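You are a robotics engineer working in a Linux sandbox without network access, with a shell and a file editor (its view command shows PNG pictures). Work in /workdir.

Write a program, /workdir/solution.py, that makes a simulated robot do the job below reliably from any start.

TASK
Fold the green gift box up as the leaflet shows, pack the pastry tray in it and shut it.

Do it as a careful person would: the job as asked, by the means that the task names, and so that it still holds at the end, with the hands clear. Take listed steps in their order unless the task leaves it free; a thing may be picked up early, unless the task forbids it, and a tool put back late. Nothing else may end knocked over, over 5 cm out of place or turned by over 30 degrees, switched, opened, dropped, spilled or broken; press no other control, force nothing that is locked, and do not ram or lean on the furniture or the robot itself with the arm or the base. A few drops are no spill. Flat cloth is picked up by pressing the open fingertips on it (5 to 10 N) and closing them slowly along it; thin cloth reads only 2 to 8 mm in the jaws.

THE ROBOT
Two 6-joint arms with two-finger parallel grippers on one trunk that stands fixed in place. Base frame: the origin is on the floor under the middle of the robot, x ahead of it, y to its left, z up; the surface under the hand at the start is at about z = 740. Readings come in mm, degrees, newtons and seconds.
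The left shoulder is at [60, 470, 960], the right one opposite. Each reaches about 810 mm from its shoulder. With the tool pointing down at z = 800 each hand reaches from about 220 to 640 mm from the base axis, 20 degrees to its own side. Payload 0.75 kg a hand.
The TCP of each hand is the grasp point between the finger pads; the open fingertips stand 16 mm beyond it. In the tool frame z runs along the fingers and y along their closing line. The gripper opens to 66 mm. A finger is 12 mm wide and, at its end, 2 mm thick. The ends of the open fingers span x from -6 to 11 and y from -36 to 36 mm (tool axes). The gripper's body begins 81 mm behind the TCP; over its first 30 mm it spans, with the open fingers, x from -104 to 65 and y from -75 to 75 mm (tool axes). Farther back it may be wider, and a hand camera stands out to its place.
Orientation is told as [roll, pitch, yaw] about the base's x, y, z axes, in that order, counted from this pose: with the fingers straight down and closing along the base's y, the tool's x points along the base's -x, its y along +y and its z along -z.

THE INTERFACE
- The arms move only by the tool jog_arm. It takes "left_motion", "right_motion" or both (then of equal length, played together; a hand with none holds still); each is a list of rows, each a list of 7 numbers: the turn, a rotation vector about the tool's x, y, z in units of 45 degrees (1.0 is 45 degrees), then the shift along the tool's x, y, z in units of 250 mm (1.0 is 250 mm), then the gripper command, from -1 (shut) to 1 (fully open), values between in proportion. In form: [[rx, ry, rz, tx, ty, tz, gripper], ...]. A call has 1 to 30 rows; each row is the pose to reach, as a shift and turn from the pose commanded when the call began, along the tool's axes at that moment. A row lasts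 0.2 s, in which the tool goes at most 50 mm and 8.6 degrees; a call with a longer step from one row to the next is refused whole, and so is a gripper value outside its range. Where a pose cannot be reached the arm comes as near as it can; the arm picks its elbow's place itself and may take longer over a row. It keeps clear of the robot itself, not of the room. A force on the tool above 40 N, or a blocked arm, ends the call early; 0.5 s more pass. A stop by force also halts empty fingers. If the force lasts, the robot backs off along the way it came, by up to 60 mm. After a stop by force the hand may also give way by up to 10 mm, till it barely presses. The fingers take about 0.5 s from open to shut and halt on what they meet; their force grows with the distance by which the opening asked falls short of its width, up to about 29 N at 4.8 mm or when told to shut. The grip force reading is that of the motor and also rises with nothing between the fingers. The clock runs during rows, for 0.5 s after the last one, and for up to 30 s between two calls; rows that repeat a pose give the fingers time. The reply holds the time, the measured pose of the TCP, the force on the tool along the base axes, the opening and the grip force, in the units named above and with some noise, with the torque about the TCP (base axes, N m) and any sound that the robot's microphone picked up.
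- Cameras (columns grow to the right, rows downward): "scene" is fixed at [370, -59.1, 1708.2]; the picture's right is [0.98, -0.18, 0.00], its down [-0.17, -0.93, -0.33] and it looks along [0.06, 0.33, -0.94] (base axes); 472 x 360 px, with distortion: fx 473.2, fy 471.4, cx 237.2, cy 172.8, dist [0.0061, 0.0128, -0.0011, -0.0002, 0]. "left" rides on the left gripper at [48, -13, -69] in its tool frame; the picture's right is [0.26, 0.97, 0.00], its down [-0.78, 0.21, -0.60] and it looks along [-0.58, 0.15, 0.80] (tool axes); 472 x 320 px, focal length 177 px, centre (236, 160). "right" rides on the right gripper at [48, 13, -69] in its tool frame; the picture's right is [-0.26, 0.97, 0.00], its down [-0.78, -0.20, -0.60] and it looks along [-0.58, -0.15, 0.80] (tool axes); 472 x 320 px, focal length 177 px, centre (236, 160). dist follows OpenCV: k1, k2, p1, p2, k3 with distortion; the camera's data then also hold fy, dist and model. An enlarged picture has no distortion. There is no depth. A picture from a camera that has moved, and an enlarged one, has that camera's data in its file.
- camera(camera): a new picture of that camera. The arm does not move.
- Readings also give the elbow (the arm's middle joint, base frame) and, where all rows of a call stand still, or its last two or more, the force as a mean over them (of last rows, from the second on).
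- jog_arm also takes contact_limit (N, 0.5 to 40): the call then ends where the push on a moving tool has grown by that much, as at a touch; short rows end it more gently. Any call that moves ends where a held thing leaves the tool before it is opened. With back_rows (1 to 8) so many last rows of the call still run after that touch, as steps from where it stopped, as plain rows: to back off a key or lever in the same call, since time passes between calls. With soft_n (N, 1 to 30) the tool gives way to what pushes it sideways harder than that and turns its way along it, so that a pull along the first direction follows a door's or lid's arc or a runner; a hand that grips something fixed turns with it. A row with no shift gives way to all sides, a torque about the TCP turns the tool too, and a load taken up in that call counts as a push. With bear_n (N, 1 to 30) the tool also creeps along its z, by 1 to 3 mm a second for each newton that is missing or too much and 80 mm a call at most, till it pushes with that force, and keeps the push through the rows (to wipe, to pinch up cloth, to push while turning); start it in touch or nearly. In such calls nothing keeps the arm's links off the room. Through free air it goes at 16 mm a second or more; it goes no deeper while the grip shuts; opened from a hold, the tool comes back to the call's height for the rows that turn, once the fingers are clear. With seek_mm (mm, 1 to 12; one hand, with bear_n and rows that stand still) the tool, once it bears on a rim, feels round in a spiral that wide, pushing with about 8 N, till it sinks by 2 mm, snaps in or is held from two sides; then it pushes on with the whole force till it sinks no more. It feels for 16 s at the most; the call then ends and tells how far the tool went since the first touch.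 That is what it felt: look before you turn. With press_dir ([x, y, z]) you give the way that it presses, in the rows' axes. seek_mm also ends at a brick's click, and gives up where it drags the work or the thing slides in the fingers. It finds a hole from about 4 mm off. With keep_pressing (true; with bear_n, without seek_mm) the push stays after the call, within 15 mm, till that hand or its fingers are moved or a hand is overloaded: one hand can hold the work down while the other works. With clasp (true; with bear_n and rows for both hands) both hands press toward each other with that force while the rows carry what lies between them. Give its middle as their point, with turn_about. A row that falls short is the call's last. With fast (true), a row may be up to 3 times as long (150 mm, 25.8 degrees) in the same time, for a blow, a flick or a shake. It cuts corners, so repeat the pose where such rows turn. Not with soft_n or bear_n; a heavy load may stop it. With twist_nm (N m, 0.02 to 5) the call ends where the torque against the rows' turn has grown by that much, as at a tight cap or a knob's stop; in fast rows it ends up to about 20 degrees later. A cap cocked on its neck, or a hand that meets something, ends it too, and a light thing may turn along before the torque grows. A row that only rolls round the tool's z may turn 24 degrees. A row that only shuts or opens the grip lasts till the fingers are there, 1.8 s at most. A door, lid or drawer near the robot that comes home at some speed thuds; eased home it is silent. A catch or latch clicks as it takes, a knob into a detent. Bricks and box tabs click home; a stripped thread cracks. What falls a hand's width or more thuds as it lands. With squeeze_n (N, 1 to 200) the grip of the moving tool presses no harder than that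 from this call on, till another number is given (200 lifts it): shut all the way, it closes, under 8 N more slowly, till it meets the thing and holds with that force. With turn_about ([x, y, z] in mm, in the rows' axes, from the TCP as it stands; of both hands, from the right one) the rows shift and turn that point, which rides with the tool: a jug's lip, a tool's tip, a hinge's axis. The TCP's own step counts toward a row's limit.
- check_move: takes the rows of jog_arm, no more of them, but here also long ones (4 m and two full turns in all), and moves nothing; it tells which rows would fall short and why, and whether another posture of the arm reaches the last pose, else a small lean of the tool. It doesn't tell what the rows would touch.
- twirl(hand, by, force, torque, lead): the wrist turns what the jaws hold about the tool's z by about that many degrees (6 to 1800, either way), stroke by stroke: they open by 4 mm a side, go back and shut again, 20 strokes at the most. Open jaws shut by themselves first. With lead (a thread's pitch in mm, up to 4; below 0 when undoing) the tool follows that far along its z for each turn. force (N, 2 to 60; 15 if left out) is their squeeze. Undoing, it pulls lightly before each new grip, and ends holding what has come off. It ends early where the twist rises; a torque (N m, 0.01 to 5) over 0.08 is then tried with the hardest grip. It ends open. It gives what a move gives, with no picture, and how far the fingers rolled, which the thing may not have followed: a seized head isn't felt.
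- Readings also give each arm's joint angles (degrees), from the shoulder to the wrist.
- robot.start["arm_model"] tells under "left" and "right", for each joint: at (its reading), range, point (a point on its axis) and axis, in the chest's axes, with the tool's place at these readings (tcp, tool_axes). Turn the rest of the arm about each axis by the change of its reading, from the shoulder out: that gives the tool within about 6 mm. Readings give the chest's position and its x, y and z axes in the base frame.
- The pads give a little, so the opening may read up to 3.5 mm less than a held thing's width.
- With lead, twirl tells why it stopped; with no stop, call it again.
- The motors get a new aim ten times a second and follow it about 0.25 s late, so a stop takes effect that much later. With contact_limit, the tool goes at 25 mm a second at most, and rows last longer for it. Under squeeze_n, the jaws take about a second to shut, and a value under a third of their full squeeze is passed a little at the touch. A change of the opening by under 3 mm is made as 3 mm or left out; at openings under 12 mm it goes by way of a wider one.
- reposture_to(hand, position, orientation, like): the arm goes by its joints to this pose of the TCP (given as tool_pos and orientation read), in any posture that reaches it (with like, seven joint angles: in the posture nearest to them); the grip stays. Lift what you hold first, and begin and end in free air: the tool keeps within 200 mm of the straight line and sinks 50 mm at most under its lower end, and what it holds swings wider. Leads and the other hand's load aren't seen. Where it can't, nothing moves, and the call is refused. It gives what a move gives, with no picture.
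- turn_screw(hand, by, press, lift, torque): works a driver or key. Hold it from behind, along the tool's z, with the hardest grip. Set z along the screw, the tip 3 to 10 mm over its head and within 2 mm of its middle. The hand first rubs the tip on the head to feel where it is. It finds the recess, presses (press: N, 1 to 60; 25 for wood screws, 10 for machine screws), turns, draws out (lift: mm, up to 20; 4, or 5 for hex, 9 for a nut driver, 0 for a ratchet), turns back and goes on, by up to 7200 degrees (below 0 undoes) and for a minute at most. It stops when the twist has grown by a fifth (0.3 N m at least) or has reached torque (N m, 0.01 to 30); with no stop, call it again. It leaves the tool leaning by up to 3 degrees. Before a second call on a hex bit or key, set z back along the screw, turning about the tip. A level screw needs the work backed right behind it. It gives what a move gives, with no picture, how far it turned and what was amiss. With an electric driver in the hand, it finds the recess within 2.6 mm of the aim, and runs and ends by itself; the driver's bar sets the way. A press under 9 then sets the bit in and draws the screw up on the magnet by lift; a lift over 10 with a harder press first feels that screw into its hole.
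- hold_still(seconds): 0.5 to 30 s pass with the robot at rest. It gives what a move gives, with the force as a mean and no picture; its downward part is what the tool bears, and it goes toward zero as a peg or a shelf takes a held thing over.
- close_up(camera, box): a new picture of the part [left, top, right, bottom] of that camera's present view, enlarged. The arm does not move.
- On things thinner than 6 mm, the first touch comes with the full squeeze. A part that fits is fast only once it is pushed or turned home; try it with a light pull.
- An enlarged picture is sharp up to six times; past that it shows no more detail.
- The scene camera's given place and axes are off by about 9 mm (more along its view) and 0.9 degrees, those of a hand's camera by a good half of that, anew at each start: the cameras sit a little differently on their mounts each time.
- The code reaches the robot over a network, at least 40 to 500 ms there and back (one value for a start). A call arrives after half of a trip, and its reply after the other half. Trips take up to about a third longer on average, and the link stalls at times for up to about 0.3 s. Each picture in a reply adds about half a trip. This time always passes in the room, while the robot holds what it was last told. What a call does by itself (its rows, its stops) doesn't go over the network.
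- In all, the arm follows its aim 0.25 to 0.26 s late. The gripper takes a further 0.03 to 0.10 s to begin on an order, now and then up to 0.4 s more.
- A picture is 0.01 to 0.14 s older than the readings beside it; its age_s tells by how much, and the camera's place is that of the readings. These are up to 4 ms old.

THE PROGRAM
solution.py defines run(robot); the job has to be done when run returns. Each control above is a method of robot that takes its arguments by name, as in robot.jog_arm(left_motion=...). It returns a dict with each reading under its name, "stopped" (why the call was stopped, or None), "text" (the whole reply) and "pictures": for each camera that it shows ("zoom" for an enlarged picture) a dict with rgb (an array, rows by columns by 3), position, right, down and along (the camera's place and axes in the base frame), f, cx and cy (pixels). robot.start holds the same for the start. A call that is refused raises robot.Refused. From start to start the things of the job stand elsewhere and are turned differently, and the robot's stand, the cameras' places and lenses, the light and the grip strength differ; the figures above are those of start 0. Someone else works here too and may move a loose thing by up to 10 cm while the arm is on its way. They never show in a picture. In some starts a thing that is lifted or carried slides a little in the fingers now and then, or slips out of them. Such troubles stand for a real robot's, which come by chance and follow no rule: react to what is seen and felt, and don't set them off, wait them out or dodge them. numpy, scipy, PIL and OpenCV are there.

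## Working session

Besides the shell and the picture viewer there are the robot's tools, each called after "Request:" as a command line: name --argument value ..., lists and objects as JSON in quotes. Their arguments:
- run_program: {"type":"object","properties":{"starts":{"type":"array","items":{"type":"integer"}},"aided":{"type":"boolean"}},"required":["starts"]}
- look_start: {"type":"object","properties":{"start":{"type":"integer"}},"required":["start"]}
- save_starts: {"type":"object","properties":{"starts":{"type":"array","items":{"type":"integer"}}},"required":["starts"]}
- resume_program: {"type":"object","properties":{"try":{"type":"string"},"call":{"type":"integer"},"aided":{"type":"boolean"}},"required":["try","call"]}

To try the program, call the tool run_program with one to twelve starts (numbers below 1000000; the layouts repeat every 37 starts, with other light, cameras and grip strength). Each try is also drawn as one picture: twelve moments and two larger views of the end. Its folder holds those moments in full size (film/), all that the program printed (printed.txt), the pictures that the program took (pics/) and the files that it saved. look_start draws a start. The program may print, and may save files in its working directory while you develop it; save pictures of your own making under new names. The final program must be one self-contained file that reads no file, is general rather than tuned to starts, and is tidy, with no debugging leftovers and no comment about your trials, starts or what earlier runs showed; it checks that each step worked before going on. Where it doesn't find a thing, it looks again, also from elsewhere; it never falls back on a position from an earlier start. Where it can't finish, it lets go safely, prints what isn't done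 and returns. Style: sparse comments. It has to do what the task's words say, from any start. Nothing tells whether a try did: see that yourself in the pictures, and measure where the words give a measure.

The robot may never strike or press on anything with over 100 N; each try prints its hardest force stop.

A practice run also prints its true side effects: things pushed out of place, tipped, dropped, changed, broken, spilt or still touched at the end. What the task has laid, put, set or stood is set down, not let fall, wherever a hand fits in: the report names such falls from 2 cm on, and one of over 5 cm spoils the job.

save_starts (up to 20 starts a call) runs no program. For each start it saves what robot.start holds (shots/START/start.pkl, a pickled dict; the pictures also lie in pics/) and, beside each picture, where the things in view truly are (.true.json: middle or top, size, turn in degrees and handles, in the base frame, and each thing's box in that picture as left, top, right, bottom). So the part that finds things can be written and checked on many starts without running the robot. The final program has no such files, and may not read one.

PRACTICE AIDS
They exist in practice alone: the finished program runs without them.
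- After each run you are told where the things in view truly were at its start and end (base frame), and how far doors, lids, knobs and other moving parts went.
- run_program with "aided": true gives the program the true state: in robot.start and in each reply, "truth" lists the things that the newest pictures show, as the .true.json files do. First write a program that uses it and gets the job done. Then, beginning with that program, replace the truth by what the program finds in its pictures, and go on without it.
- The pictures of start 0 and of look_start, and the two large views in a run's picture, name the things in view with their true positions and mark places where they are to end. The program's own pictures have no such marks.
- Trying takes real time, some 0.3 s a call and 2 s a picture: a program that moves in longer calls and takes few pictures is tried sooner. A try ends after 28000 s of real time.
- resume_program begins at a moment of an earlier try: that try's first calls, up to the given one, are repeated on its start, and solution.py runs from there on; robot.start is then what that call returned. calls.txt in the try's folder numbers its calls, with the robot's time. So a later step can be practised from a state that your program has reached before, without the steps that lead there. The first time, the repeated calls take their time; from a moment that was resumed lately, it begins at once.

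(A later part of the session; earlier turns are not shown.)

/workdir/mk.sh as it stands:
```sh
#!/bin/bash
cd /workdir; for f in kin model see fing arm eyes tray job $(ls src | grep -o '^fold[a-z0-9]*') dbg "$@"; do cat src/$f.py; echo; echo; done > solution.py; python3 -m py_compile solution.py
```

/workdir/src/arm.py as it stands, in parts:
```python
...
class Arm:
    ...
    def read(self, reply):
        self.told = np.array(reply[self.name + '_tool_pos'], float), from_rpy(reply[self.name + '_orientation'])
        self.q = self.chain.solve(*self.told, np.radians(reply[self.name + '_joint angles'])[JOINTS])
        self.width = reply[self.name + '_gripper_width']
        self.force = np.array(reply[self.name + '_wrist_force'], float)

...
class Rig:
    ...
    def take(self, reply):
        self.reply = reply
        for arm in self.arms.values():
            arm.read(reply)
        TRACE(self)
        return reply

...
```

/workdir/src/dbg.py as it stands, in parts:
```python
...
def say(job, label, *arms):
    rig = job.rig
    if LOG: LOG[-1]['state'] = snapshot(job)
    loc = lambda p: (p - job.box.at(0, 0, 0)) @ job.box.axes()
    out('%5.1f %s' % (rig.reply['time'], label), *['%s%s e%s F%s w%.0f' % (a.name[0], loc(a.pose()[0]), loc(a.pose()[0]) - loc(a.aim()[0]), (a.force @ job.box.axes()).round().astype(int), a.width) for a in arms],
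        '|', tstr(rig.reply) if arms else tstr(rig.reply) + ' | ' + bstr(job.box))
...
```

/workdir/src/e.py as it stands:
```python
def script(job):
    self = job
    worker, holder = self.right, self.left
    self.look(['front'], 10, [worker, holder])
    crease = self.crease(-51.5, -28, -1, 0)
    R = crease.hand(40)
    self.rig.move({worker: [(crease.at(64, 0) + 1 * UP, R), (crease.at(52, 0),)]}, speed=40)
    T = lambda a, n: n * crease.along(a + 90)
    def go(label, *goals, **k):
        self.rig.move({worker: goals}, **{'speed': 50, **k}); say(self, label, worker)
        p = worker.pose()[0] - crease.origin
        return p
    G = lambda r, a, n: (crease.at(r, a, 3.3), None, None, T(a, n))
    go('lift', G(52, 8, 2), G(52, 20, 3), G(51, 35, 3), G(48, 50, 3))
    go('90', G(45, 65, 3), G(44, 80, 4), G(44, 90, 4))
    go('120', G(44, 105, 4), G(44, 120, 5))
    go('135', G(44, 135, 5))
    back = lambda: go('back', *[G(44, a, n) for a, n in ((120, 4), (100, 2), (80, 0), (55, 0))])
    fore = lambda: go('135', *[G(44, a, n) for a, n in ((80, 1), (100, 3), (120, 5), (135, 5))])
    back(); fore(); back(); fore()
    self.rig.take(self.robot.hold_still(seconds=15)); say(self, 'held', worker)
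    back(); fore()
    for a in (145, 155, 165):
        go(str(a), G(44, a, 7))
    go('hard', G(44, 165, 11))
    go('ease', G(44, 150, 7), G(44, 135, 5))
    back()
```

Request:
resume_program --try "runs/024_start3" --call 58 --aided true

```text
start 3: the program ran to its end; ended at 134 s after 21 calls; force stops 0; side effects: gift box is still touched; picture: runs/025_start3/film.png
truly, at the start (base frame, mm): green gift box middle [316.0, 35.0, 741.0], turned -95.0 degrees; pastry tray middle [406.0, -260.0, 754.0], turned -105.0 degrees; green gift box inside top [320.0, 35.0, 743.0], turned -95.0 degrees; green gift box left outer wall middle [326.0, 151.0, 741.0], turned to -0.0 degrees (shut 90.0, open 0.0); green gift box left back ear middle [403.0, 136.0, 741.0], turned to 0.0 degrees (shut 90.0, open 0.0); green gift box left wall top middle [329.0, 182.0, 741.0], turned to -0.0 degrees (shut 90.0, open 0.0); green gift box back wall middle [395.0, 29.0, 741.0], turned to -0.0 degrees (shut 90.0, open 0.0); green gift box left front ear middle [248.0, 149.0, 741.0], turned to -0.0 degrees (shut 90.0, open 0.0); green gift box left inner wall middle [331.0, 212.0, 741.0], turned to -0.0 degrees (shut 90.0, open 0.0); green gift box front wall middle [238.0, 42.0, 741.0], turned to 0.0 degrees (shut 90.0, open 0.0); green gift box left lid wing middle [481.0, 118.0, 741.0], turned to 0.0 degrees (shut 90.0, open 0.0); green gift box lid middle [472.0, 22.0, 741.0], turned to -0.0 degrees (shut 90.0, open 0.0); green gift box right outer wall middle [306.0, -80.0, 741.0], turned to -0.0 degrees (shut 90.0, open 0.0); green gift box right back ear middle [384.0, -78.0, 741.0], turned to 0.0 degrees (shut 90.0, open 0.0); green gift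 box right front ear middle [230.0, -65.0, 741.0], turned to -0.0 degrees (shut 90.0, open 0.0); green gift box right wall top middle [303.0, -111.0, 741.0], turned to -0.0 degrees (shut 90.0, open 0.0)
truly, at the end (base frame, mm): green gift box middle [361.0, 14.0, 741.0], turned -1.0 degrees; pastry tray middle [486.0, -326.0, 754.0], turned -90.0 degrees; green gift box inside top [361.0, 18.0, 743.0], turned -1.0 degrees; green gift box front wall middle [360.0, -39.0, 769.0], turned to 88.2 degrees (shut 90.0, open 0.0); green gift box back wall middle [363.0, 93.0, 741.0], turned to 0.0 degrees (shut 90.0, open 0.0); green gift box right front ear middle [463.0, -54.0, 767.0], turned to -34.1 degrees (shut 90.0, open 0.0); green gift box right outer wall middle [477.0, 11.0, 742.0], turned to 0.1 degrees (shut 90.0, open 0.0); green gift box right back ear middle [470.0, 89.0, 742.0], turned to 0.4 degrees (shut 90.0, open 0.0); green gift box right wall top middle [508.0, 10.0, 742.0], turned to -0.1 degrees (shut 90.0, open 0.0); green gift box left front ear middle [256.0, -48.0, 767.0], turned to -34.1 degrees (shut 90.0, open 0.0); green gift box lid middle [365.0, 170.0, 742.0], turned to -0.0 degrees (shut 90.0, open 0.0); green gift box right lid wing middle [462.0, 168.0, 742.0], turned to 0.4 degrees (shut 90.0, open 0.0); green gift box right inner wall middle [538.0, 9.0, 742.0], turned to 0.1 degrees (shut 90.0, open 0.0); green gift box left back ear middle [256.0, 94.0, 742.0], turned to 0.3 degrees (shut 90.0, open 0.0); green gift box left outer wall middle [245.0, 17.0, 741.0], turned to 0.0 degrees (shut 90.0, open 0.0); green gift box left wall top middle [214.0, 18.0, 742.0], turned to 0.0 degrees (shut 90.0, open 0.0)
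truly, parts that move: green gift box left outer wall turns from 90 (shut) to 0 (open) degrees: -0 at the start, -0 to -0 on the way, 0 at the end; green gift box left back ear turns from 90 (shut) to 0 (open) degrees: 0 at the start, 0 to 0.4 on the way, 0.3 at the end; green gift box left wall top turns from 90 (shut) to 0 (open) degrees: -0 at the start, -0 to -0 on the way, 0 at the end; green gift box back wall turns from 90 (shut) to 0 (open) degrees: -0 at the start, -0 to -0 on the way, 0 at the end; green gift box left front ear turns from 90 (shut) to 0 (open) degrees: -0 at the start, -72.4 to 0.2 on the way, -34.1 at the end; green gift box left inner wall turns from 90 (shut) to 0 (open) degrees: -0 at the start, -0 to -0 on the way, -0 at the end; green gift box front wall turns from 90 (shut) to 0 (open) degrees: 0 at the start, 0 to 159.5 on the way, 88.2 at the end; green gift box left lid wing turns from 90 (shut) to 0 (open) degrees: 0 at the start, 0 to 0.2 on the way, 0.2 at the end
```

```bash
cd /workdir && ./lg && cat src/arm.py src/fold1.py src/dbg.py
```

```text
== runs/025_start3
 92.4 look 401 [0.3 0.2 0.1 0.3] | box 360,13,741 y88 t0 F=11 | est 355.5,10.0 y88.2 F=12
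 96.1 lift r[-89.1 -29.8  35.1] e[-4.3 -1.8 -0.9] F[-8  3 -4] w0 | box 360,13,741 y88 t0 F=46
 97.5 90 r[-53.9 -30.8  49.1] e[ 0.9 -2.8  3.8] F[-9  5  3] w0 | box 360,13,741 y88 t0 F=89
 98.6 120 r[-31.1 -28.9  42.6] e[ 1.2 -0.9  1.6] F[-10   5   4] w0 | box 360,13,741 y88 t0 F=118
 99.8 135 r[-21.  -29.2  36.3] e[ 1.7 -1.2  1.6] F[-10   5   5] w0 | box 360,13,741 y88 t0 F=132
101.8 back r[-78.7 -26.5  34.1] e[ 0.7  1.5 -1.3] F[ 6 -6 -5] w0 | box 360,13,741 y88 t0 F=66
103.8 135 r[-21.4 -27.7  36.7] e[1.4 0.3 2. ] F[-9  5  5] w0 | box 360,13,741 y88 t0 F=131
105.8 back r[-79.4 -27.2  34.8] e[-0.   0.8 -0.7] F[ 6 -5 -7] w0 | box 360,13,741 y88 t0 F=69
107.8 135 r[-21.  -27.3  36.7] e[1.7 0.7 1.9] F[-10   5   4] w0 | box 360,13,741 y88 t0 F=132
123.3 held r[-19.7 -27.5  35.8] e[3.  0.5 1.1] F[-6  3  4] w0 | box 360,13,741 y88 t0 F=134
125.3 back r[-79.6 -27.3  34.2] e[-0.2  0.7 -1.3] F[ 6 -6 -6] w0 | box 360,13,741 y88 t0 F=79
127.2 135 r[-20.1 -27.1  36.4] e[2.6 0.9 1.7] F[-8  5  6] w0 | box 360,13,741 y88 t0 F=133
128.0 145 r[-15.8 -27.   32.5] e[1.5 1.  3.2] F[-13   6  10] w0 | box 360,13,741 y88 t0 RFe=-7 LFe=-7 F=140
128.8 155 r[-12.4 -27.3  28.2] e[0.7 0.7 5.3] F[-16   9  16] w0 | box 360,13,741 y88 t0 RFe=-23 LFe=-23 F=146
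129.6 165 r[ -9.  -27.9  24. ] e[0.9 0.1 8.1] F[-17  10  19] w0 | box 361,14,741 y89 t0 RFe=-44 LFe=-44 F=152
130.5 hard r[ -6.4 -27.9  18.7] e[3.4 0.1 2.9] F[-6  2 14] w0 | box 361,14,741 y89 t0 RFe=-72 LFe=-72 F=160
131.7 ease r[-20.  -23.7  32.2] e[ 2.7  4.3 -2.5] F[ 5 -6 -5] w0 | box 361,14,741 y89 t0 RFe=-34 LFe=-34 F=136
133.8 back r[-78.7 -26.5  34.6] e[ 0.8  1.5 -0.9] F[ 7 -6 -6] w0 | box 361,14,741 y89 t0 RFe=-34 LFe=-34 F=88
TABLE = 740.0
UP = np.array([0.0, 0.0, 1.0])
TIP = np.array([3.3, 0.0, 16.4])
OPEN = 66.0
PLAY = np.radians([0.22, 0.58, 0.52, 0.2, 0.15, 0.35])
STIFFNESS = np.array([70, 260, 230, 78, 37, 10.0])
REACH = 592
BODY = np.array([[x, y * k, z] for k in (1, -1) for x, y, z in [(35, 75, -97), (-35, 75, -97), (62, 20, -85), (-107, 25, -116)]])


class Failed(Exception):
    pass


def hand_axes(back, across):
    """Tool axes from the direction toward the wrist and the rough direction of the tool's y."""
    z = -unit(back)
    y = unit(across - np.dot(across, z) * z)
    return np.array([np.cross(y, z), y, z]).T


def leaning(azimuth, degrees):
    a, b = np.radians([azimuth, degrees])
    return np.array([np.cos(a) * np.sin(b), np.sin(a) * np.sin(b), np.cos(b)])


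class Arm:
    """One arm in calibrated coordinates, with feed-forward for its sag and joint friction."""

    def __init__(self, name, start):
        self.name, self.side = name, SIDES[name]
        self.chain = Chain(start['arm_model'][name], np.array(start['chest position']))
        self.shoulder = self.chain.points[1]
        self.errors = np.zeros(15)
        self.grip = min(start[name + '_gripper_width'], OPEN)
        self.trim = np.zeros(6)
        self.adrift = True
        self.read(start)
        self.resync()

    def read(self, reply):
        self.told = np.array(reply[self.name + '_tool_pos'], float), from_rpy(reply[self.name + '_orientation'])
        self.q = self.chain.solve(*self.told, np.radians(reply[self.name + '_joint angles'])[JOINTS])
        self.width = reply[self.name + '_gripper_width']
        self.force = np.array(reply[self.name + '_wrist_force'], float)

    def resync(self):
        self.want, self.way, self.push = self.q.copy(), np.zeros(6), np.zeros(3)
        self.cmd = self.chain.pose(self.q + self.sag(self.q))

    def pose(self, q=None, errors=None):
        """True fingertip centre and tool axes at the joint readings q."""
        errors = self.errors if errors is None else errors
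        p, R = self.chain.pose((self.q if q is None else q) + np.radians(errors[:6]))
        return p + R @ TIP + errors[6:9], R

    def mount(self, errors=None):
        errors = self.errors if errors is None else errors
        return MOUNT[self.name][0] + errors[9:12], rot(np.radians(errors[12:])) @ MOUNT[self.name][1]

    def eye(self, q=None, errors=None):
        (tip, R), (p, axes) = self.pose(q, errors), self.mount(errors)
        return tip + R @ (p - TIP), R @ axes

    def aim(self):
        return self.pose(self.want)

    def solve(self, tip, R, near):
        bias = np.radians(self.errors[:6])
        return self.chain.solve(tip - R @ TIP - self.errors[6:9], R, near + bias) - bias

    def posture(self, tip, R):
        """Joint angles for a pose with the elbow up and the wrist bent down, or None."""
        arm = tip - 216 * R[:, 2] - self.shoulder
        if not 215 < np.linalg.norm(arm) < REACH:
            return None
        q = np.array([self.chain.axes[0, 2] * np.arctan2(arm[1], arm[0]), 0, 1.7, 0, 0, 0])
        for _ in range(12):
            _, _, points, axes = self.chain.links(q)
            J = np.cross(axes[1:3], points[4] - points[1:3]).T
            q[1:3] += np.clip(np.linalg.lstsq(J, self.shoulder + arm - points[4], rcond=None)[0], -0.4, 0.4)
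        _, tool, _, axes = self.chain.links(q)
        frame = np.array([np.cross(axes[4], axes[3]), axes[4], axes[3]]).T
        q[3:] = Rotation.from_matrix(frame.T @ R @ tool.T @ frame).as_euler('ZYZ') * [1, 1, np.sign(axes[5] @ axes[3])]
        q = self.solve(tip, R, q)
        fits = (q > self.chain.range[:, 0] + 0.08).all() and (q < self.chain.range[:, 1] - 0.08).all()
        return q if fits and q[4] > 0.25 and np.linalg.norm(self.pose(q)[0] - tip) < 0.5 else None

    def sag(self, q):
        tcp, tool, points, axes = self.chain.links(q)
        lever = lambda j, x: np.cross(axes[j], x - points[j])[2] / 1000
        hand = tcp - 100 * tool[:, 2]
        return np.radians([0, 1.0 * lever(1, hand) + 3.2 * lever(1, points[2]), 2.4 * lever(2, hand),
                           2.0 * lever(3, hand), 2.0 * lever(4, hand), 0])

    def command(self, q):
        self.way = np.clip(self.way + (q - self.want) / np.radians(0.15), -1, 1)
        self.want = q
        tcp, tool, points, axes = self.chain.links(q)
        strain = np.cross(axes, tcp + tool @ TIP - points) @ self.push / 1000 / STIFFNESS
        return self.chain.pose(q + self.sag(q) + self.way * PLAY + self.trim + strain)

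    def track(self, goals, speed, spin, row=None):
        """Rows of time, joint angles, opening and push, straight through goals of (tip, axes, opening, push, time)."""
        rows = [np.r_[0, self.want, self.grip, self.push] if row is None else row]
        tip, R = self.pose(rows[0][1:7])
        for goal in goals:
            old = tip, R, rows[-1][7], rows[-1][8:], 1e-3
            tip1, R1, grip, push, least = (a if b is None else b for a, b in zip(old, (*goal, None, None, None, None)))
            shift, spun, extras = np.subtract(tip1, tip), rotvec(R.T @ R1), rows[-1][7:]
            change = np.r_[grip, push] - extras
            time = max(np.linalg.norm(shift) / speed, np.degrees(np.linalg.norm(spun)) / spin,
                       abs(change[0]) / 100, np.linalg.norm(change[1:]) / 15, least)
            count = int(np.ceil(time / 0.1))
            for k in np.arange(1, count + 1) / count:
                q = self.solve(tip + k * shift, R @ rot(k * spun), rows[-1][1:7])
                rows.append(np.r_[rows[-1][0] + time / count, q, extras + k * change])
            tip, R = np.array(tip1, float), R1
        return np.array(rows)

    def swing(self, tip, R, grip, height):
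        """Like track: up to a clear height, over by the joints, and down to the pose."""
        start, above = self.aim()[0], np.r_[tip[:2], max(tip[2], height)]
        goal = self.posture(above, R)
        if goal is None:
            raise Failed(f'the {self.name} hand cannot reach {np.round(tip)}')
        rows = list(self.track([(np.r_[start[:2], max(start[2], height)], None, None, np.zeros(3))], 150, 40))
        first, last = rows[-1][1:], np.r_[goal, self.grip if grip is None else grip, 0, 0, 0]
        floor = min(max(start[2], height), above[2])
        for k in np.linspace(0, 1, 25)[1:]:
            row = first + k * (last - first)
            (p, A), (p0, A0) = self.pose(row[:6]), self.pose(rows[-1][1:7])
            if p[2] < floor:
                p = np.r_[p[:2], floor]
                row[:6] = self.solve(p, A, row[:6])
            time = max(np.linalg.norm(p - p0) / 210, np.degrees(np.linalg.norm(rotvec(A0.T @ A))) / 39,
                       np.degrees(np.abs(row[:6] - rows[-1][1:7]).max()) / 70, 1e-3)
            rows.append(np.r_[rows[-1][0] + time, row])
        return np.vstack([rows, self.track([(tip,)], 130, 40, rows[-1])[1:]])


class Rig:
    """Both arms and the calls that move them."""

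    def __init__(self, robot):
        self.robot = robot
        self.arms = {name: Arm(name, robot.start) for name in SIDES}
        self.left, self.right = self.arms.values()
        self.reply = robot.start

    def take(self, reply):
        self.reply = reply
        for arm in self.arms.values():
            arm.read(reply)
        TRACE(self)
        return reply

    def place(self, arm, tip, R):
        q = arm.posture(tip, R)
        p, axes = arm.chain.pose(q + arm.sag(q))
        like = np.degrees(np.insert(q, 2, 0)).tolist()
        self.take(self.robot.reposture_to(hand=arm.name, position=p.tolist(), orientation=to_rpy(axes).tolist(), like=like))
        arm.cmd, arm.want, arm.way, arm.push = (p, axes), q, np.zeros(6), np.zeros(3)
        arm.adrift = False

    def move(self, paths, speed=120, spin=38, rest=0, **options):
        return self.play({arm: arm.track(goals, speed, spin) for arm, goals in paths.items()}, rest, **options)

    def travel(self, goals, height=TABLE + 100, rest=0):
        return self.play({arm: arm.swing(*(*goal, None)[:3], height) for arm, goal in goals.items()}, rest)

    def play(self, tracks, rest=0, **options):
        """Send the tracks, stretched to end together; returns why the robot stopped early, if it did."""
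        count = max(1, int(np.ceil(max(track[-1, 0] for track in tracks.values()) / 0.2)))
        shares = np.minimum(np.arange(1, count + rest + 1) / count, 1)
        for part in np.array_split(shares, int(np.ceil(len(shares) / 30))):
            motions = {}
            for arm, track in tracks.items():
                p0, R0 = p, R = arm.cmd
                rows = motions[arm.name + '_motion'] = []
                for share in part:
                    row = np.array([np.interp(share * track[-1, 0], track[:, 0], column) for column in track.T])
                    arm.grip, arm.push = row[7], row[8:]
                    p1, R1 = arm.command(row[1:7])
                    shift, spun = p1 - p, rotvec(R.T @ R1)
                    k = 1 / max(1, np.linalg.norm(shift) / 49.5, np.degrees(np.linalg.norm(spun)) / 8.5)
                    p, R = p + k * shift, R @ rot(k * spun)
                    rows.append(np.r_[rotvec(R0.T @ R) / (np.pi / 4), R0.T @ (p - p0) / 250,
                                      np.clip(2 * arm.grip / OPEN - 1, -1, 1)].tolist())
                arm.cmd = p, R
            reply = self.take(self.robot.jog_arm(**motions, **options))
            if reply['stopped'] or 'out of reach' in reply['text']:
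                for arm in tracks:
                    arm.resync()
                    arm.adrift = True
                    if reply['stopped']:
                        arm.cmd = arm.told
                return reply['stopped'] or 'out of reach'
        return None
class Crease:
    """A level crease: its point, and the level direction in which its panel lies when flat."""

    def __init__(self, origin, out):
        self.origin, self.out = origin, out

    def along(self, angle):
        return np.cos(np.radians(angle)) * self.out + np.sin(np.radians(angle)) * UP

    def at(self, radius, angle, under=0.0):
        return self.origin + radius * self.along(angle) - under * self.along(angle + 90)

    def hand(self, lean):
        """Tool axes that lean outward and close across the crease."""
        return hand_axes(self.along(90 - lean), self.out * np.sign(self.out[1]))

    def finger(self, place, lean, width=OPEN):
        """The goal that brings the inner edge of the outer fingertip to the place."""
        return place - width / 2 * self.along(-lean), self.hand(lean), width


class Folding(Job):
    def crease(self, u, v, du, dv):
        return Crease(self.box.at(u, v, CARD / 2), self.box.axes() @ [du, dv, 0])

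    def look(self, names, spread, arms, scene=True):
        views = [self.eyes.hand(arm) for arm in arms] + ([self.eyes.scene(self.box.corners())] if scene else [])
        keep_views(self, views, names)
        count, doubt = self.box.fit(views, ['x', 'y', 'yaw'] + names, [8, 8, 3] + [spread] * len(names), [16, 10, 6, 4, 3])
        say(self, 'look %d %s' % (count, np.array(list(doubt.values()))))

    def pry(self, worker, crease, length, angle=40):
        """Slide a finger along the table against the flat panel's edge and lift the edge by friction."""
        lean, out = 10, crease.out
        edge = lambda a, gap=0: crease.finger(crease.at(length + gap, a, 0.9), lean)
        force = lambda a, lift: -8 * crease.along(a) + lift * crease.along(a + 90)
        self.rig.move({worker: [edge(8, 6)]})
        self.rig.move({worker: [edge(0, 4), (None, None, None, -10 * UP), (*edge(0), force(0, -3), 0.8)]}, speed=30)
        say(self, 'bearing', worker)
        self.rig.move({worker: [(*edge(0), force(0, 0), 0.3), (*edge(3), force(3, 1), 0.6)]
                       + [(*edge(a), force(a, 3)) for a in np.linspace(10, angle, 4)]}, speed=80, rest=1)
        say(self, 'pried', worker)
        self.rig.move({worker: [(*edge(angle - 10, 14), FREE)]})
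        say(self, 'let go', worker)

    def raise_front(self):
        worker, holder = self.right, self.left
        crease = self.crease(-51.5, -28, -1, 0)
        spot, R = self.box.at(16, -28, CARD), crease.hand(-33)
        self.rig.travel({holder: (spot + 15 * UP, R, 0), worker: crease.finger(crease.at(62, 0) + 25 * UP, 10)}, TABLE + 60)
        self.rig.move({holder: [(spot + overhang(R) * UP,), (None, None, None, -14 * UP)]}, speed=40)
        self.pry(worker, crease, 54.9)
        self.box.state['front'] = 12
        self.rig.move({worker: [(crease.at(75, 25), crease.hand(40), 0)]}, rest=1)
        self.look(['front'], 10, [worker, holder])
        crease = self.crease(-51.5, -28, -1, 0)
        R = crease.hand(40)
        self.rig.move({worker: [(crease.at(64, 0) + 1 * UP, R), (crease.at(52, 0) + 0 * UP,)]}, speed=40)
        say(self, 'under', worker, holder)
        for part in ([(51, 15), (49, 30), (43, 45)], [(38, 60), (36, 75), (35, 90)], [(35, 105), (35, 120), (35, 135)], [(35, 150), (35, 160), (35, 170)]):
            self.rig.move({worker: [(crease.at(r, a, 3.3),) for r, a in part]}, speed=50)
            say(self, 'fold', worker, holder)
        self.rig.move({worker: [(None, None, None, -6 * UP)]}, rest=1)
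        say(self, 'flat', worker, holder)
        self.rig.move({worker: [(crease.at(35, 160, 3.3), None, None, FREE)] + [(crease.at(38, a, 3.3),) for a in (140, 120, 100, 80, 65)]}, speed=70, rest=1)
        say(self, 'eased', worker, holder)
        self.box.state['front'] = 86
        self.rig.move({worker: [(crease.at(110, 50),)]}, rest=1)
        self.look(['front'], 10, [worker, holder])
import pickle, time, copy, traceback, base64, zlib
np.set_printoptions(precision=1, suppress=True, linewidth=220)
LOG = []
JOB = []
SHORT = {'right inner wall': 'Ri', 'right outer wall': 'Ro', 'left inner wall': 'Li', 'left outer wall': 'Lo',
         'right front ear': 'RFe', 'right back ear': 'RBe', 'left front ear': 'LFe', 'left back ear': 'LBe', 'front wall': 'F', 'back wall': 'B', 'lid': 'lid',
         'tuck flap': 'tuck', 'left lid wing': 'Lw', 'right lid wing': 'Rw'}
def truth(reply):
    return {t['name'].replace('green gift box ', ''): t for t in reply.get('truth') or []}
def tstr(reply):
    T = truth(reply)
    s = ''
    if 'green gift box' in T:
        b = T['green gift box']; s = 'box %d,%d,%d y%d t%d' % (*b['centre'], b['yaw'] + 90, b['tilt'])
    if 'pastry tray' in T:
        b = T['pastry tray']; s += ' tray %d,%d,%d y%d t%d' % (*b['centre'], b['yaw'], b['tilt'])
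    return s + ' ' + ' '.join('%s=%.0f' % (v, T[k]['now']) for k, v in SHORT.items() if k in T and abs(T[k]['now']) > 0.5)
PLAIN = (np.ndarray, list, tuple, dict, float, int, str, type(None), np.floating)
def snapshot(job):
    keep = lambda o, skip=(): copy.deepcopy({k: v for k, v in vars(o).items() if isinstance(v, PLAIN) and k not in skip})
    return dict(arms={a.name: keep(a) for a in (job.left, job.right)}, job=keep(job), box=job.box and dict(job.box.state),
                eyes=keep(job.eyes, ('sightings', 'fingers', 'misfit', 'views')))
def TRACE(rig):
    r = rig.reply
    LOG.append(dict(r={k: v for k, v in r.items() if k != 'pictures'}, state=snapshot(JOB[0])))
    extra = [l for l in r['text'].split('\n') if 'joints allow' not in l and not l.startswith(('left_', 'right_', 'time', 'chest', 'stop', 'camera', 'picture'))]
    if extra or r['stopped']: out('   !!', (r['stopped'] or '')[:90], [e.replace('approached as far as the arm can', '')[:150] for e in extra])
OUT = open('log.txt', 'w')
def out(*a):
    print(*a, file=OUT); OUT.flush()
def bstr(box):
    s = box.state
    short = lambda k: SHORT.get(k.replace('top', 'inner') + ' wall') or SHORT.get(k) or SHORT.get(k + ' flap') or SHORT.get(k.replace('wing', 'lid wing')) or k
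    return 'est %.1f,%.1f y%.1f ' % (s['x'], s['y'], s['yaw']) + ' '.join('%s=%.0f' % (short(k), v) for k, v in s.items() if k not in ('x', 'y', 'z', 'yaw') and abs(v) > 0.5)
def say(job, label, *arms):
    rig = job.rig
    if LOG: LOG[-1]['state'] = snapshot(job)
    loc = lambda p: (p - job.box.at(0, 0, 0)) @ job.box.axes()
    out('%5.1f %s' % (rig.reply['time'], label), *['%s%s e%s F%s w%.0f' % (a.name[0], loc(a.pose()[0]), loc(a.pose()[0]) - loc(a.aim()[0]), (a.force @ job.box.axes()).round().astype(int), a.width) for a in arms],
        '|', tstr(rig.reply) if arms else tstr(rig.reply) + ' | ' + bstr(job.box))
def begin(robot):
    st = pickle.loads(zlib.decompress(base64.b64decode(STATE))) if 'STATE' in globals() else None
    if st:
        for k, v in {**st['start'], **st['r']}.items(): robot.start.setdefault(k, v)
        robot.start['arm_model'] = st['start']['arm_model']
        robot.start['pictures'] = {k: dict(st['scene'], rgb=np.zeros((360, 472, 3), np.uint8)) for k in ('scene', 'left', 'right')}
    job = Folding(robot); JOB.append(job)
    if st:
        s = st['state']
        for a in (job.left, job.right): vars(a).update(s['arms'][a.name])
        vars(job).update(s['job']); vars(job.eyes).update(s['eyes'])
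        job.box = Box(0, 0, 0, TABLE); job.box.state.update(s['box'])
    return job
VIEWS = []
def keep_views(job, views, names):
    VIEWS.append(dict(t=job.rig.reply['time'], names=names, state=dict(job.box.state), truth=truth(job.rig.reply),
                      views=[dict(rgb=v.rgb.astype(np.uint8), position=v.p, right=v.R[:, 0], down=v.R[:, 1], along=v.R[:, 2], f=v.f[0], fy=v.f[1], cx=v.c[0], cy=v.c[1]) for v in views]))
def run(robot):
    job = begin(robot)
    try:
        script(job)
    except Exception:
        out(traceback.format_exc()[-900:])
    finally:
        pickle.dump(VIEWS, open('views.pkl', 'wb'))
        scene = {k: v for k, v in robot.start['pictures']['scene'].items() if k != 'rgb'}
        pickle.dump(dict(start={k: v for k, v in robot.start.items() if k not in ('pictures', 'truth')}, scene=scene, log=LOG), open('log.pkl', 'wb'))
```

View /workdir/runs/025_start3/film.png

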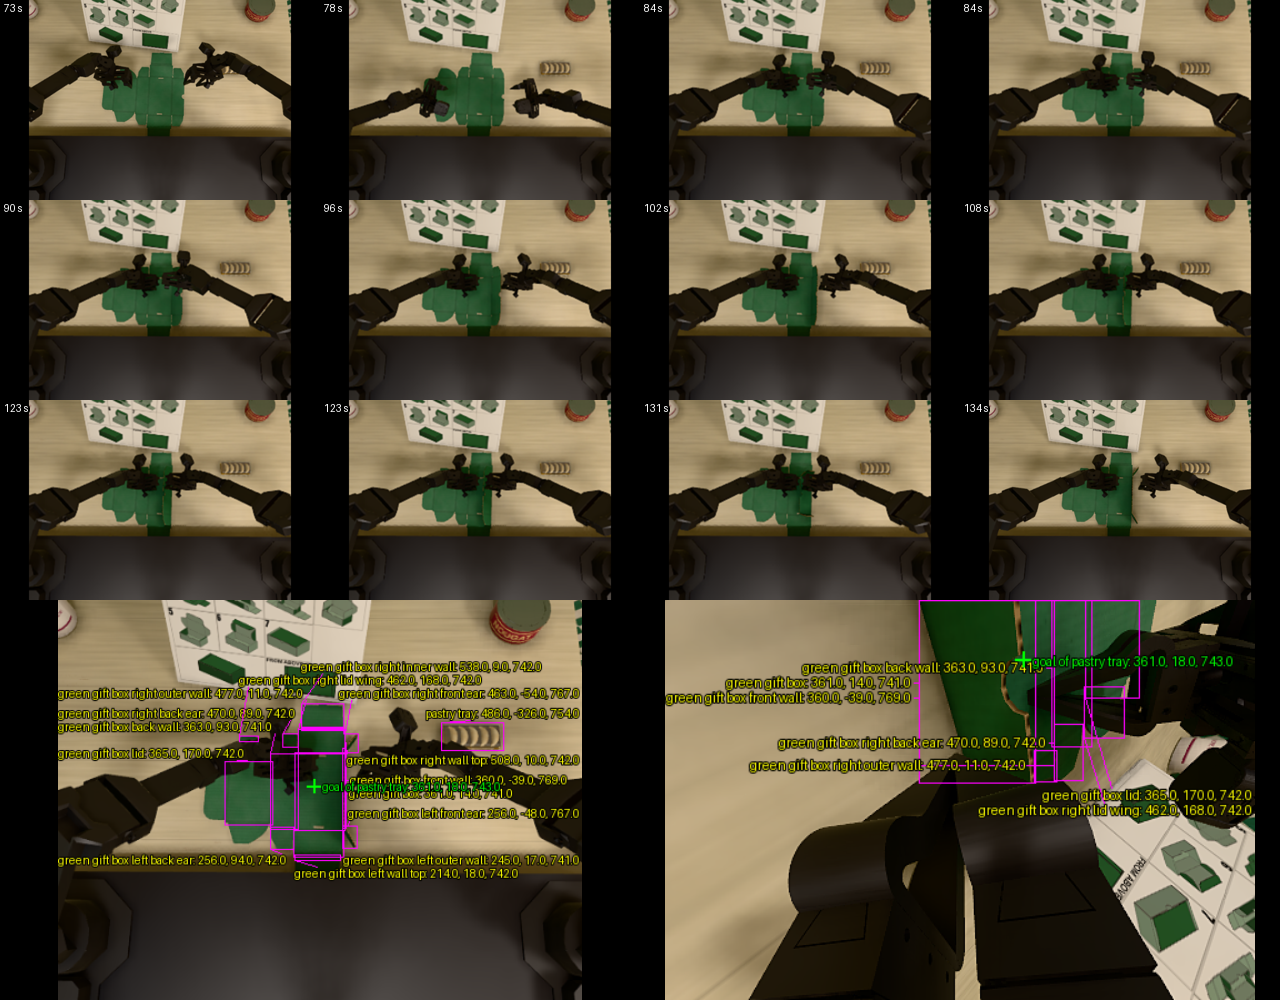

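```bash
cd /workdir
python3 - <<'E'
s=open('src/e.py').read()
s=s[:s.index("    go('120'")]+'''    fore = lambda top: go('top', *[G(44, a, n) for a, n in ((80, 2), (100, 3), (top, 4))])
    back = lambda: go('back', *[G(44, a, n) for a, n in ((100, 2), (80, 0), (45, 0))])
    def hold(t):
        self.rig.take(self.robot.hold_still(seconds=t)); say(self, 'held %d' % t, worker)
    fore(112); back()
    for t in (5, 10, 20, 30):
        fore(112); hold(t); back()
    hold(20)
    fore(136); hold(20); back()
'''
open('src/e.py','w').write(s)
E
./mk.sh state e
```

```text
(no output)
```

Request:
resume_program --try "runs/024_start3" --call 58 --aided true

```text
start 3: the program ran to its end; ended at 227 s after 24 calls; force stops 0; side effects: gift box is still touched; picture: runs/026_start3/film.png
truly, at the start (base frame, mm): green gift box middle [316.0, 35.0, 741.0], turned -95.0 degrees; pastry tray middle [406.0, -260.0, 754.0], turned -105.0 degrees; green gift box inside top [320.0, 35.0, 743.0], turned -95.0 degrees; green gift box left outer wall middle [326.0, 151.0, 741.0], turned to -0.0 degrees (shut 90.0, open 0.0); green gift box left back ear middle [403.0, 136.0, 741.0], turned to 0.0 degrees (shut 90.0, open 0.0); green gift box left wall top middle [329.0, 182.0, 741.0], turned to -0.0 degrees (shut 90.0, open 0.0); green gift box back wall middle [395.0, 29.0, 741.0], turned to -0.0 degrees (shut 90.0, open 0.0); green gift box left front ear middle [248.0, 149.0, 741.0], turned to -0.0 degrees (shut 90.0, open 0.0); green gift box left inner wall middle [331.0, 212.0, 741.0], turned to -0.0 degrees (shut 90.0, open 0.0); green gift box front wall middle [238.0, 42.0, 741.0], turned to 0.0 degrees (shut 90.0, open 0.0);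 green gift box left lid wing middle [481.0, 118.0, 741.0], turned to 0.0 degrees (shut 90.0, open 0.0); green gift box lid middle [472.0, 22.0, 741.0], turned to -0.0 degrees (shut 90.0, open 0.0); green gift box right outer wall middle [306.0, -80.0, 741.0], turned to -0.0 degrees (shut 90.0, open 0.0); green gift box right back ear middle [384.0, -78.0, 741.0], turned to 0.0 degrees (shut 90.0, open 0.0); green gift box right front ear middle [230.0, -65.0, 741.0], turned to -0.0 degrees (shut 90.0, open 0.0); green gift box right wall top middle [303.0, -111.0, 741.0], turned to -0.0 degrees (shut 90.0, open 0.0)
truly, at the end (base frame, mm): green gift box middle [361.0, 13.0, 741.0], turned -2.0 degrees; pastry tray middle [486.0, -326.0, 754.0], turned -90.0 degrees; green gift box inside top [361.0, 17.0, 743.0], turned -2.0 degrees; green gift box front wall middle [360.0, -43.0, 768.0], turned to 79.9 degrees (shut 90.0, open 0.0); green gift box back wall middle [363.0, 92.0, 741.0], turned to 0.0 degrees (shut 90.0, open 0.0); green gift box right front ear middle [467.0, -46.0, 767.0], turned to -0.7 degrees (shut 90.0, open 0.0); green gift box right outer wall middle [477.0, 10.0, 742.0], turned to 0.1 degrees (shut 90.0, open 0.0); green gift box right back ear middle [470.0, 88.0, 742.0], turned to 0.3 degrees (shut 90.0, open 0.0); green gift box right wall top middle [508.0, 9.0, 742.0], turned to -0.1 degrees (shut 90.0, open 0.0); green gift box lid middle [365.0, 169.0, 742.0], turned to -0.0 degrees (shut 90.0, open 0.0); green gift box left front ear middle [252.0, -41.0, 767.0], turned to -0.7 degrees (shut 90.0, open 0.0); green gift box right lid wing middle [462.0, 167.0, 742.0], turned to 0.4 degrees (shut 90.0, open 0.0); green gift box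 right inner wall middle [538.0, 8.0, 742.0], turned to 0.1 degrees (shut 90.0, open 0.0); green gift box left back ear middle [256.0, 93.0, 742.0], turned to 0.3 degrees (shut 90.0, open 0.0); green gift box left outer wall middle [245.0, 16.0, 741.0], turned to 0.0 degrees (shut 90.0, open 0.0); green gift box left wall top middle [214.0, 17.0, 742.0], turned to -0.0 degrees (shut 90.0, open 0.0)
truly, parts that move: green gift box left outer wall turns from 90 (shut) to 0 (open) degrees: -0 at the start, -0 to -0 on the way, 0 at the end; green gift box left back ear turns from 90 (shut) to 0 (open) degrees: 0 at the start, 0 to 0.4 on the way, 0.3 at the end; green gift box left wall top turns from 90 (shut) to 0 (open) degrees: -0 at the start, -0 to -0 on the way, -0 at the end; green gift box back wall turns from 90 (shut) to 0 (open) degrees: -0 at the start, -0 to -0 on the way, 0 at the end; green gift box left front ear turns from 90 (shut) to 0 (open) degrees: -0 at the start, -0.7 to 0.2 on the way, -0.7 at the end; green gift box left inner wall turns from 90 (shut) to 0 (open) degrees: -0 at the start, -0 to -0 on the way, -0 at the end; green gift box front wall turns from 90 (shut) to 0 (open) degrees: 0 at the start, 0 to 134.6 on the way, 79.9 at the end; green gift box left lid wing turns from 90 (shut) to 0 (open) degrees: 0 at the start, 0 to 0 on the way, 0 at the end
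```

```bash
cd /workdir && ./lg
```

```text
== runs/026_start3
 92.4 look 398 [0.3 0.2 0.1 0.3] | box 360,13,741 y88 t0 F=11 | est 355.5,10.0 y88.2 F=12
 96.1 lift r[-89.8 -30.7  35.1] e[-5.  -2.7 -0.8] F[-10   2  -3] w0 | box 360,13,741 y88 t0 F=45
 97.5 90 r[-53.9 -32.   49.7] e[ 0.9 -4.   4.4] F[-10   4   4] w0 | box 361,14,741 y89 t0 F=89
 98.9 top r[-36.7 -29.8  45.8] e[ 1.3 -1.8  2.5] F[-10   5   4] w0 | box 361,14,741 y89 t0 F=109
100.8 back r[-84.6 -26.7  29.2] e[ 0.3  1.3 -0.9] F[ 4 -4 -2] w0 | box 361,14,741 y89 t0 F=54
102.5 top r[-36.4 -29.3  44.8] e[ 1.6 -1.3  1.5] F[-10   5   4] w0 | box 361,14,741 y89 t0 F=110
108.1 held 5 r[-35.3 -29.3  45.4] e[ 2.8 -1.3  2. ] F[-7  3  3] w0 | box 361,13,741 y89 t0 F=112
109.9 back r[-84.3 -26.4  29.5] e[ 0.7  1.6 -0.5] F[ 3 -4 -2] w0 | box 361,13,741 y89 t0 F=64
111.7 top r[-36.5 -28.   45.8] e[1.5 0.  2.5] F[-8  5  5] w0 | box 361,13,741 y89 t0 F=110
122.2 held 10 r[-34.8 -27.9  46.3] e[3.3 0.1 3. ] F[-6  4  3] w0 | box 361,13,741 y89 t0 F=112
124.0 back r[-84.6 -26.2  29.3] e[ 0.4  1.8 -0.8] F[ 4 -4 -2] w0 | box 361,13,741 y89 t0 F=65
125.8 top r[-35.4 -28.2  46.1] e[ 2.7 -0.2  2.8] F[-9  5  5] w0 | box 361,13,741 y89 t0 F=111
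146.3 held 20 r[-33.2 -28.3  45.7] e[ 4.9 -0.3  2.3] F[-5  2  2] w0 | box 361,13,741 y89 t0 F=114
148.1 back r[-84.4 -27.4  30. ] e[ 0.6  0.6 -0.1] F[ 4 -3 -1] w0 | box 361,13,741 y89 t0 F=67
149.9 top r[-36.5 -28.5  45.8] e[ 1.6 -0.5  2.5] F[-7  3  4] w0 | box 361,13,741 y89 t0 F=110
180.4 held 30 r[-33.4 -28.   45.8] e[ 4.7 -0.   2.4] F[-4  0  2] w0 | box 361,13,741 y89 t0 F=114
182.2 back r[-84.5 -27.2  31. ] e[0.4 0.8 1. ] F[ 3 -2 -1] w0 | box 361,13,741 y89 t0 F=67
202.7 held 20 r[-86.3 -27.1  30.2] e[-1.3  0.9  0.1] F[ 2 -1  0] w0 | box 361,13,741 y88 t0 F=67
204.8 top r[-22.6 -29.5  34.8] e[-0.4 -1.5  0.6] F[-10   5   5] w0 | box 361,13,741 y88 t0 F=132
225.4 held 20 r[-21.3 -29.4  33.6] e[ 0.9 -1.4 -0.7] F[-5  1  4] w0 | box 361,13,741 y88 t0 RFe=-1 LFe=-1 F=135
227.3 back r[-85.2 -27.2  30.1] e[-0.2  0.8 -0. ] F[ 3 -4 -2] w0 | box 361,13,741 y88 t0 RFe=-1 LFe=-1 F=80
```

```bash
cd /workdir
cat src/model.py src/job.py
```

```text
CARD = 2.6
SIDES = {'left': 1, 'right': -1}


def mirrored(half):
    return half + [(u, -v) for u, v in half[::-1]]


def make_panels():
    """name: (parent, point on the crease, crease axis, outline), flat; u points to the lid, v to the left."""
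    notch = [(-106.4, 11.6), (-101.2, 9.7), (-97.2, 5.9), (-95.7, 1)]
    tuck = [(206.2, 72.2), (232, 72.2), (240.7, 70.7), (247.7, 66.3), (253.2, 58.5), (254.9, 49)]
    ear = [(55, 85), (55, 128), (59, 132), (88.5, 132), (102.7, 107), (104, 85)]
    wing = [(109.8, 77), (110.7, 85), (113.3, 90.7), (119.7, 99.4), (129.6, 108.5), (141.6, 117),
            (151.7, 122.5), (183, 122.5), (199.5, 77)]
    panels = {
        'base': (None, (0, 0), (0, 1), mirrored([(-51.5, 88.2), (51.5, 88.2)])),
        'front': ('base', (-51.5, 0), (0, 1), mirrored([(-51.5, 85), (-106.4, 85)] + notch)),
        'back': ('base', (51.5, 0), (0, -1), mirrored([(51.5, 85), (106.5, 85)])),
        'lid': ('back', (106.5, 0), (0, -1), mirrored([(106.5, 77.4), (206.2, 77.4)])),
        'tuck': ('lid', (206.2, 0), (0, -1), mirrored(tuck))}
    for side, s in SIDES.items():
        strip = lambda u0, v0, u1, v1: [(-u0, v0), (-u1, v1), (u1, v1), (u0, v0)]
        for name, parent, at, outline in [
                ('front ear', 'front', 85, [(-u, v) for u, v in ear]), ('back ear', 'back', 85, ear),
                ('wing', 'lid', 77, wing), ('outer', 'base', 88.2, strip(52.9, 88.2, 52.7, 143.3)),
                ('top', side + ' outer', 143.3, strip(48.8, 143.3, 48.4, 150.1)),
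                ('inner', side + ' top', 150.1, strip(48.4, 150.1, 45.4, 202.8))]:
            panels[f'{side} {name}'] = (parent, (0, s * at), (s, 0), [(u, s * v) for u, v in outline])
    return {name: (parent, np.array([*at, 0.0]), np.array([*axis, 0.0]), np.array([[*p, 0.0] for p in outline]))
            for name, (parent, at, axis, outline) in panels.items()}


PANELS = make_panels()


class Box:
    """The box's place on the table and its crease angles in degrees."""

    def __init__(self, x, y, yaw, table):
        self.state = {'x': x, 'y': y, 'z': table + CARD / 2, 'yaw': yaw, 'pitch': 0.0, 'roll': 0.0}
        self.state.update({name: 0.0 for name in PANELS if name != 'base' and not name.endswith('inner')})

    def frames(self, state=None):
        s = state or self.state
        R = Rotation.from_euler('xyz', [s['roll'], s['pitch'], s['yaw']], degrees=True).as_matrix()
        frames = {'base': (R, np.array([s['x'], s['y'], s['z']]))}
        for name, (parent, at, axis, _) in PANELS.items():
            if parent:
                R, t = frames[parent]
                c, n = np.cos(a := np.radians(s[name.replace('inner', 'top')])), np.sin(a)
                step = c * np.eye(3) + n * np.cross(np.eye(3), axis) + (1 - c) * np.outer(axis, axis)
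                frames[name] = R @ step, t + R @ (at - step @ at)
        return frames

    def corners(self):
        return np.vstack([PANELS[name][3] @ R.T + t for name, (R, t) in self.frames().items()])

    def axes(self):
        return turn(UP, self.state['yaw'])

    def at(self, u, v, height):
        """A point in the frame of the box, this high over the table."""
        return np.array([self.state['x'], self.state['y'], TABLE]) + self.axes() @ [u, v, height]

    def fit(self, views, names, spread, reaches):
        scene = lambda x: (self.frames({**self.state, **dict(zip(names, x))}), [(view.p, view.R) for view in views])
        x, count, info = fit_edges(views, scene, [self.state[name] for name in names], spread, reaches)
        self.state.update(zip(names, x))
        return count, dict(zip(names, np.sqrt(np.diag(np.linalg.inv(info)))))
FREE = np.zeros(3)
X, Y = np.eye(3)[:2]
NEAREST = 272
TRAY_STAND = np.array([480.0, -330.0, 90.0])


def point(x, y, height):
    return np.array([x, y, TABLE + height])


def overhang(R):
    """How far the lowest corner of a fingertip lies under its middle."""
    return 5.1 * abs(R[2, 0]) + 2 * abs(R[2, 1])


class Job:
    def __init__(self, robot):
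        self.robot, self.rig = robot, Rig(robot)
        self.left, self.right = self.rig.left, self.rig.right
        self.eyes = Eyes(self.rig)
        self.box = self.tray = None

    def rest_pose(self, arm):
        return point(330, 430 * arm.side, 230), DOWN

    def withdraw(self, *arms, height=TABLE + 130):
        self.rig.travel({arm: (*self.rest_pose(arm), OPEN) for arm in arms}, height)
        for arm in arms:
            if arm.adrift:
                self.rig.place(arm, *self.rest_pose(arm))

    def look_round(self):
        for arm in (self.left, self.right):
            self.rig.place(arm, *self.rest_pose(arm))
        self.box = self.eyes.find_blank()
        self.survey([((400, 250, 340), 0), ((270, 290, 270), 75)])
        xs = self.box.corners()[:, 0]
        self.middle = np.clip((xs.min() + xs.max()) / 2 - 30, 335, 385)
        self.far = max(xs.max() - 4, self.middle + 208)

    def survey(self, stations):
        """Look at the flat blank with both hands from these wrist places and rolls, and calibrate."""
        for (x, y, height), roll in stations:
            goals = {}
            for arm in (self.left, self.right):
                wrist = point(x, y * arm.side, height)
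                back = unit(wrist - self.box.at(30, 0, 0) - 90 * arm.side * Y)
                goals[arm] = wrist - 216 * back, hand_axes(back, turn(UP, -roll * arm.side) @ Y), OPEN
            self.rig.travel(goals, rest=2)
            if not self.eyes.survey(self.box, list(goals)):
                self.withdraw(*goals)
                self.box = self.eyes.find_blank()
            say(self, 'survey', *goals)
            out('     n', len(self.eyes.sightings), len(self.eyes.fingers), 'misfit', np.abs(self.eyes.misfit).max(), self.left.errors, self.right.errors, self.eyes.errors)

    def tray_grip(self, place, leans=range(0, 41, 4)):
        """The most upright tool axes with which the right hand can take the tray there."""
        arm, tip = self.right, point(*place[:2], 9)
        toward = np.degrees(np.arctan2(*(arm.shoulder - tip)[1::-1]))
        for lean in leans:
            options = []
            for sign in (1, -1):
                R = hand_axes(leaning(toward, lean), sign * turn(UP, place[2]) @ Y)
                postures = [arm.posture(tip + 20 * R[:, 0] * (h > 0) + h * UP, R) for h in (0, 110)]
                if all(q is not None for q in postures):
                    options.append((abs(postures[0][5]) + 9 * (tip[0] + 104 * -R[0, 0] < 200), R))
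            if options:
                return min(options, key=lambda option: option[0])[1]
        raise Failed('the tray is out of reach')

    def see_tray(self):
        """Bring the open right hand over the tray and find it with that hand's camera."""
        arm = self.right
        for attempt in range(5):
            R = self.tray_grip(self.tray)
            self.rig.travel({arm: (point(*self.tray[:2], 119) + 20 * R[:, 0], R, OPEN)}, rest=2)
            place = find_tray(self.eyes.hand(arm), self.tray[:2] - 110, self.tray[:2] + 110)
            if place is None:
                self.withdraw(arm)
                self.search_tray()
                continue
            moved, self.tray = place - self.tray, place
            if np.hypot(*moved[:2]) < 20 and abs(np.sin(np.radians(moved[2]))) < 0.2:
                return
        raise Failed('the tray could not be seen closely')

    def search_tray(self):
        bounds = [180, -520], [700, 250]
        self.tray = find_tray(self.eyes.scene(), *bounds)
        for x, y in (400, -330), (480, -150), (330, -150):
            if self.tray is None:
                self.rig.travel({self.right: (point(x, y, 200), DOWN, OPEN)}, TABLE + 200, rest=2)
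                self.tray = find_tray(self.eyes.hand(self.right), *bounds)
        if self.tray is None:
            raise Failed('the tray is not in sight')

    def pick_tray(self):
        arm = self.right
        for attempt in range(4):
            self.see_tray()
            R, tip = self.tray_grip(self.tray), point(*self.tray[:2], 0)
            tip[2] += 8 + 27 * abs(R[2, 1])
            self.rig.move({arm: [(tip - 55 * R[:, 2], R), (tip - 35 * R[:, 2],)]}, rest=1)
            say(self, 'above tray', arm)
            if not self.rig.move({arm: [(tip,)]}, speed=60, rest=1) and arm.pose()[0][2] < tip[2] + 9:
                say(self, 'at tray', arm)
                arm.grip = 0
                self.rig.move({arm: [(tip,)]}, rest=5, squeeze_n=6)
                say(self, 'gripped', arm)
                if 47 < arm.width < 60:
                    self.rig.move({arm: [(tip + 45 * UP,)]}, speed=70)
                    say(self, 'lifted', arm)
                    if arm.width > 47:
                        return
            self.rig.move({arm: [(None, None, OPEN), (arm.aim()[0] + 60 * UP,)]}, squeeze_n=200)
        raise Failed('the tray could not be picked up')

    def clear_tray(self):
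        """Stand the tray beside the room that the folding needs."""
        arm = self.right
        self.withdraw(self.left, arm)
        self.search_tray()
        if self.tray[0] > 450 and self.tray[1] < -310:
            return
        self.pick_tray()
        R, tip = self.tray_grip(TRAY_STAND), point(*TRAY_STAND[:2], 8)
        self.rig.travel({arm: (tip + 15 * UP, R)}, TABLE + 55)
        self.rig.move({arm: [(tip - 1.5 * UP,)]}, speed=30, rest=1)
        say(self, 'set down', arm)
        self.rig.move({arm: [(None, None, OPEN)]}, rest=2, squeeze_n=200)
        self.rig.move({arm: [(tip + 70 * UP,)]})
        self.tray = TRAY_STAND.copy()
        self.withdraw(arm)

    def place_of_box(self):
        return np.array([self.box.state[k] for k in ('x', 'y', 'yaw')])

    def near(self, goal, gap, angle):
        off = self.place_of_box() - goal
        return np.hypot(*off[:2]) < gap and abs(off[2]) < angle

    def pressing(self, arm, spots, path):
        """Fingertip poses that follow the first of these spots which the arm can reach all along the blank's path."""
        for spot in spots:
            tips = [point(x, y, CARD) + turn(UP, yaw) @ [*spot, 0] for x, y, yaw in path]
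            for lean in (10, 20, 30, 38):
                R = hand_axes(leaning((80 + lean) * arm.side, lean), Y)
                if min(tip[0] for tip in tips) > NEAREST and all(
                        arm.posture(tip, R) is not None for tip in [tips[0] + 60 * UP, *tips[::3], tips[-1] + 50 * UP]):
                    return [(tip + overhang(R) * UP, R) for tip in tips]
        return None

    def slide(self, goal, spots):
        """Press a fingertip of each given hand on the blank and slide it, clear of the far limit."""
        start = self.place_of_box()
        corners = (self.box.corners() - self.box.at(0, 0, 0)) @ self.box.axes()
        depth = lambda yaw: (corners @ turn(UP, yaw)[0]).max()
        path = np.linspace(start, goal, 6 + int(abs(goal[2] - start[2]) / 5))
        path[1:, 0] = [min(x, self.far - depth(yaw)) for x, _, yaw in path[1:]]
        paths = {arm: self.pressing(arm, choices, path) for arm, choices in spots.items()}
        if None in paths.values():
            return False
        self.rig.travel({arm: (path[0][0] + 15 * UP, path[0][1], 0) for arm, path in paths.items()}, TABLE + 60)
        self.rig.move({arm: [path[0], (None, None, None, -9 * UP)] for arm, path in paths.items()}, speed=40)
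        say(self, 'pressed', *paths)
        self.rig.move({arm: path[1:] for arm, path in paths.items()}, speed=80, rest=1)
        say(self, 'slid', *paths)
        self.rig.move({arm: [(None, None, None, FREE), (path[-1][0] + 50 * UP,)] for arm, path in paths.items()})
        self.withdraw(*paths)
        return True

    def lay_out(self):
        """Slide the blank between the arms, its front to the right one, and calibrate there."""
        goal = np.array([self.middle, 0, 90])
        for attempt in range(8):
            self.box = self.eyes.find_blank()
            self.box.fit([self.eyes.scene(self.box.corners())], ['x', 'y', 'yaw'], [20, 20, 6], [16, 10, 6, 4, 3])
            say(self, 'blank')
            x, y, yaw = self.place_of_box()
            if self.near(goal, 22, 10):
                return self.survey([((330, 200, 300), 90), ((420, 230, 270), 10), ((290, 260, 230), 120)])
            pair = {self.left: [(150, 100), (170, 40), (78, 108), (0, 120), (100, 0)],
                    self.right: [(0, -170), (0, -120), (-78, -108), (-75, 0), (78, -108)]}
            strokes = np.clip(goal[2] + 3 - yaw, [-125, -70, -35], [125, 70, 35])
            if abs(y) > 70 or not any(self.slide([*goal[:2], yaw + stroke], pair) for stroke in strokes):
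                self.slide([*goal[:2], yaw], {self.left if y > -40 else self.right: [(u, 0) for u in (30, 80, 140, -70)]})
        raise Failed('the blank could not be laid out')
```

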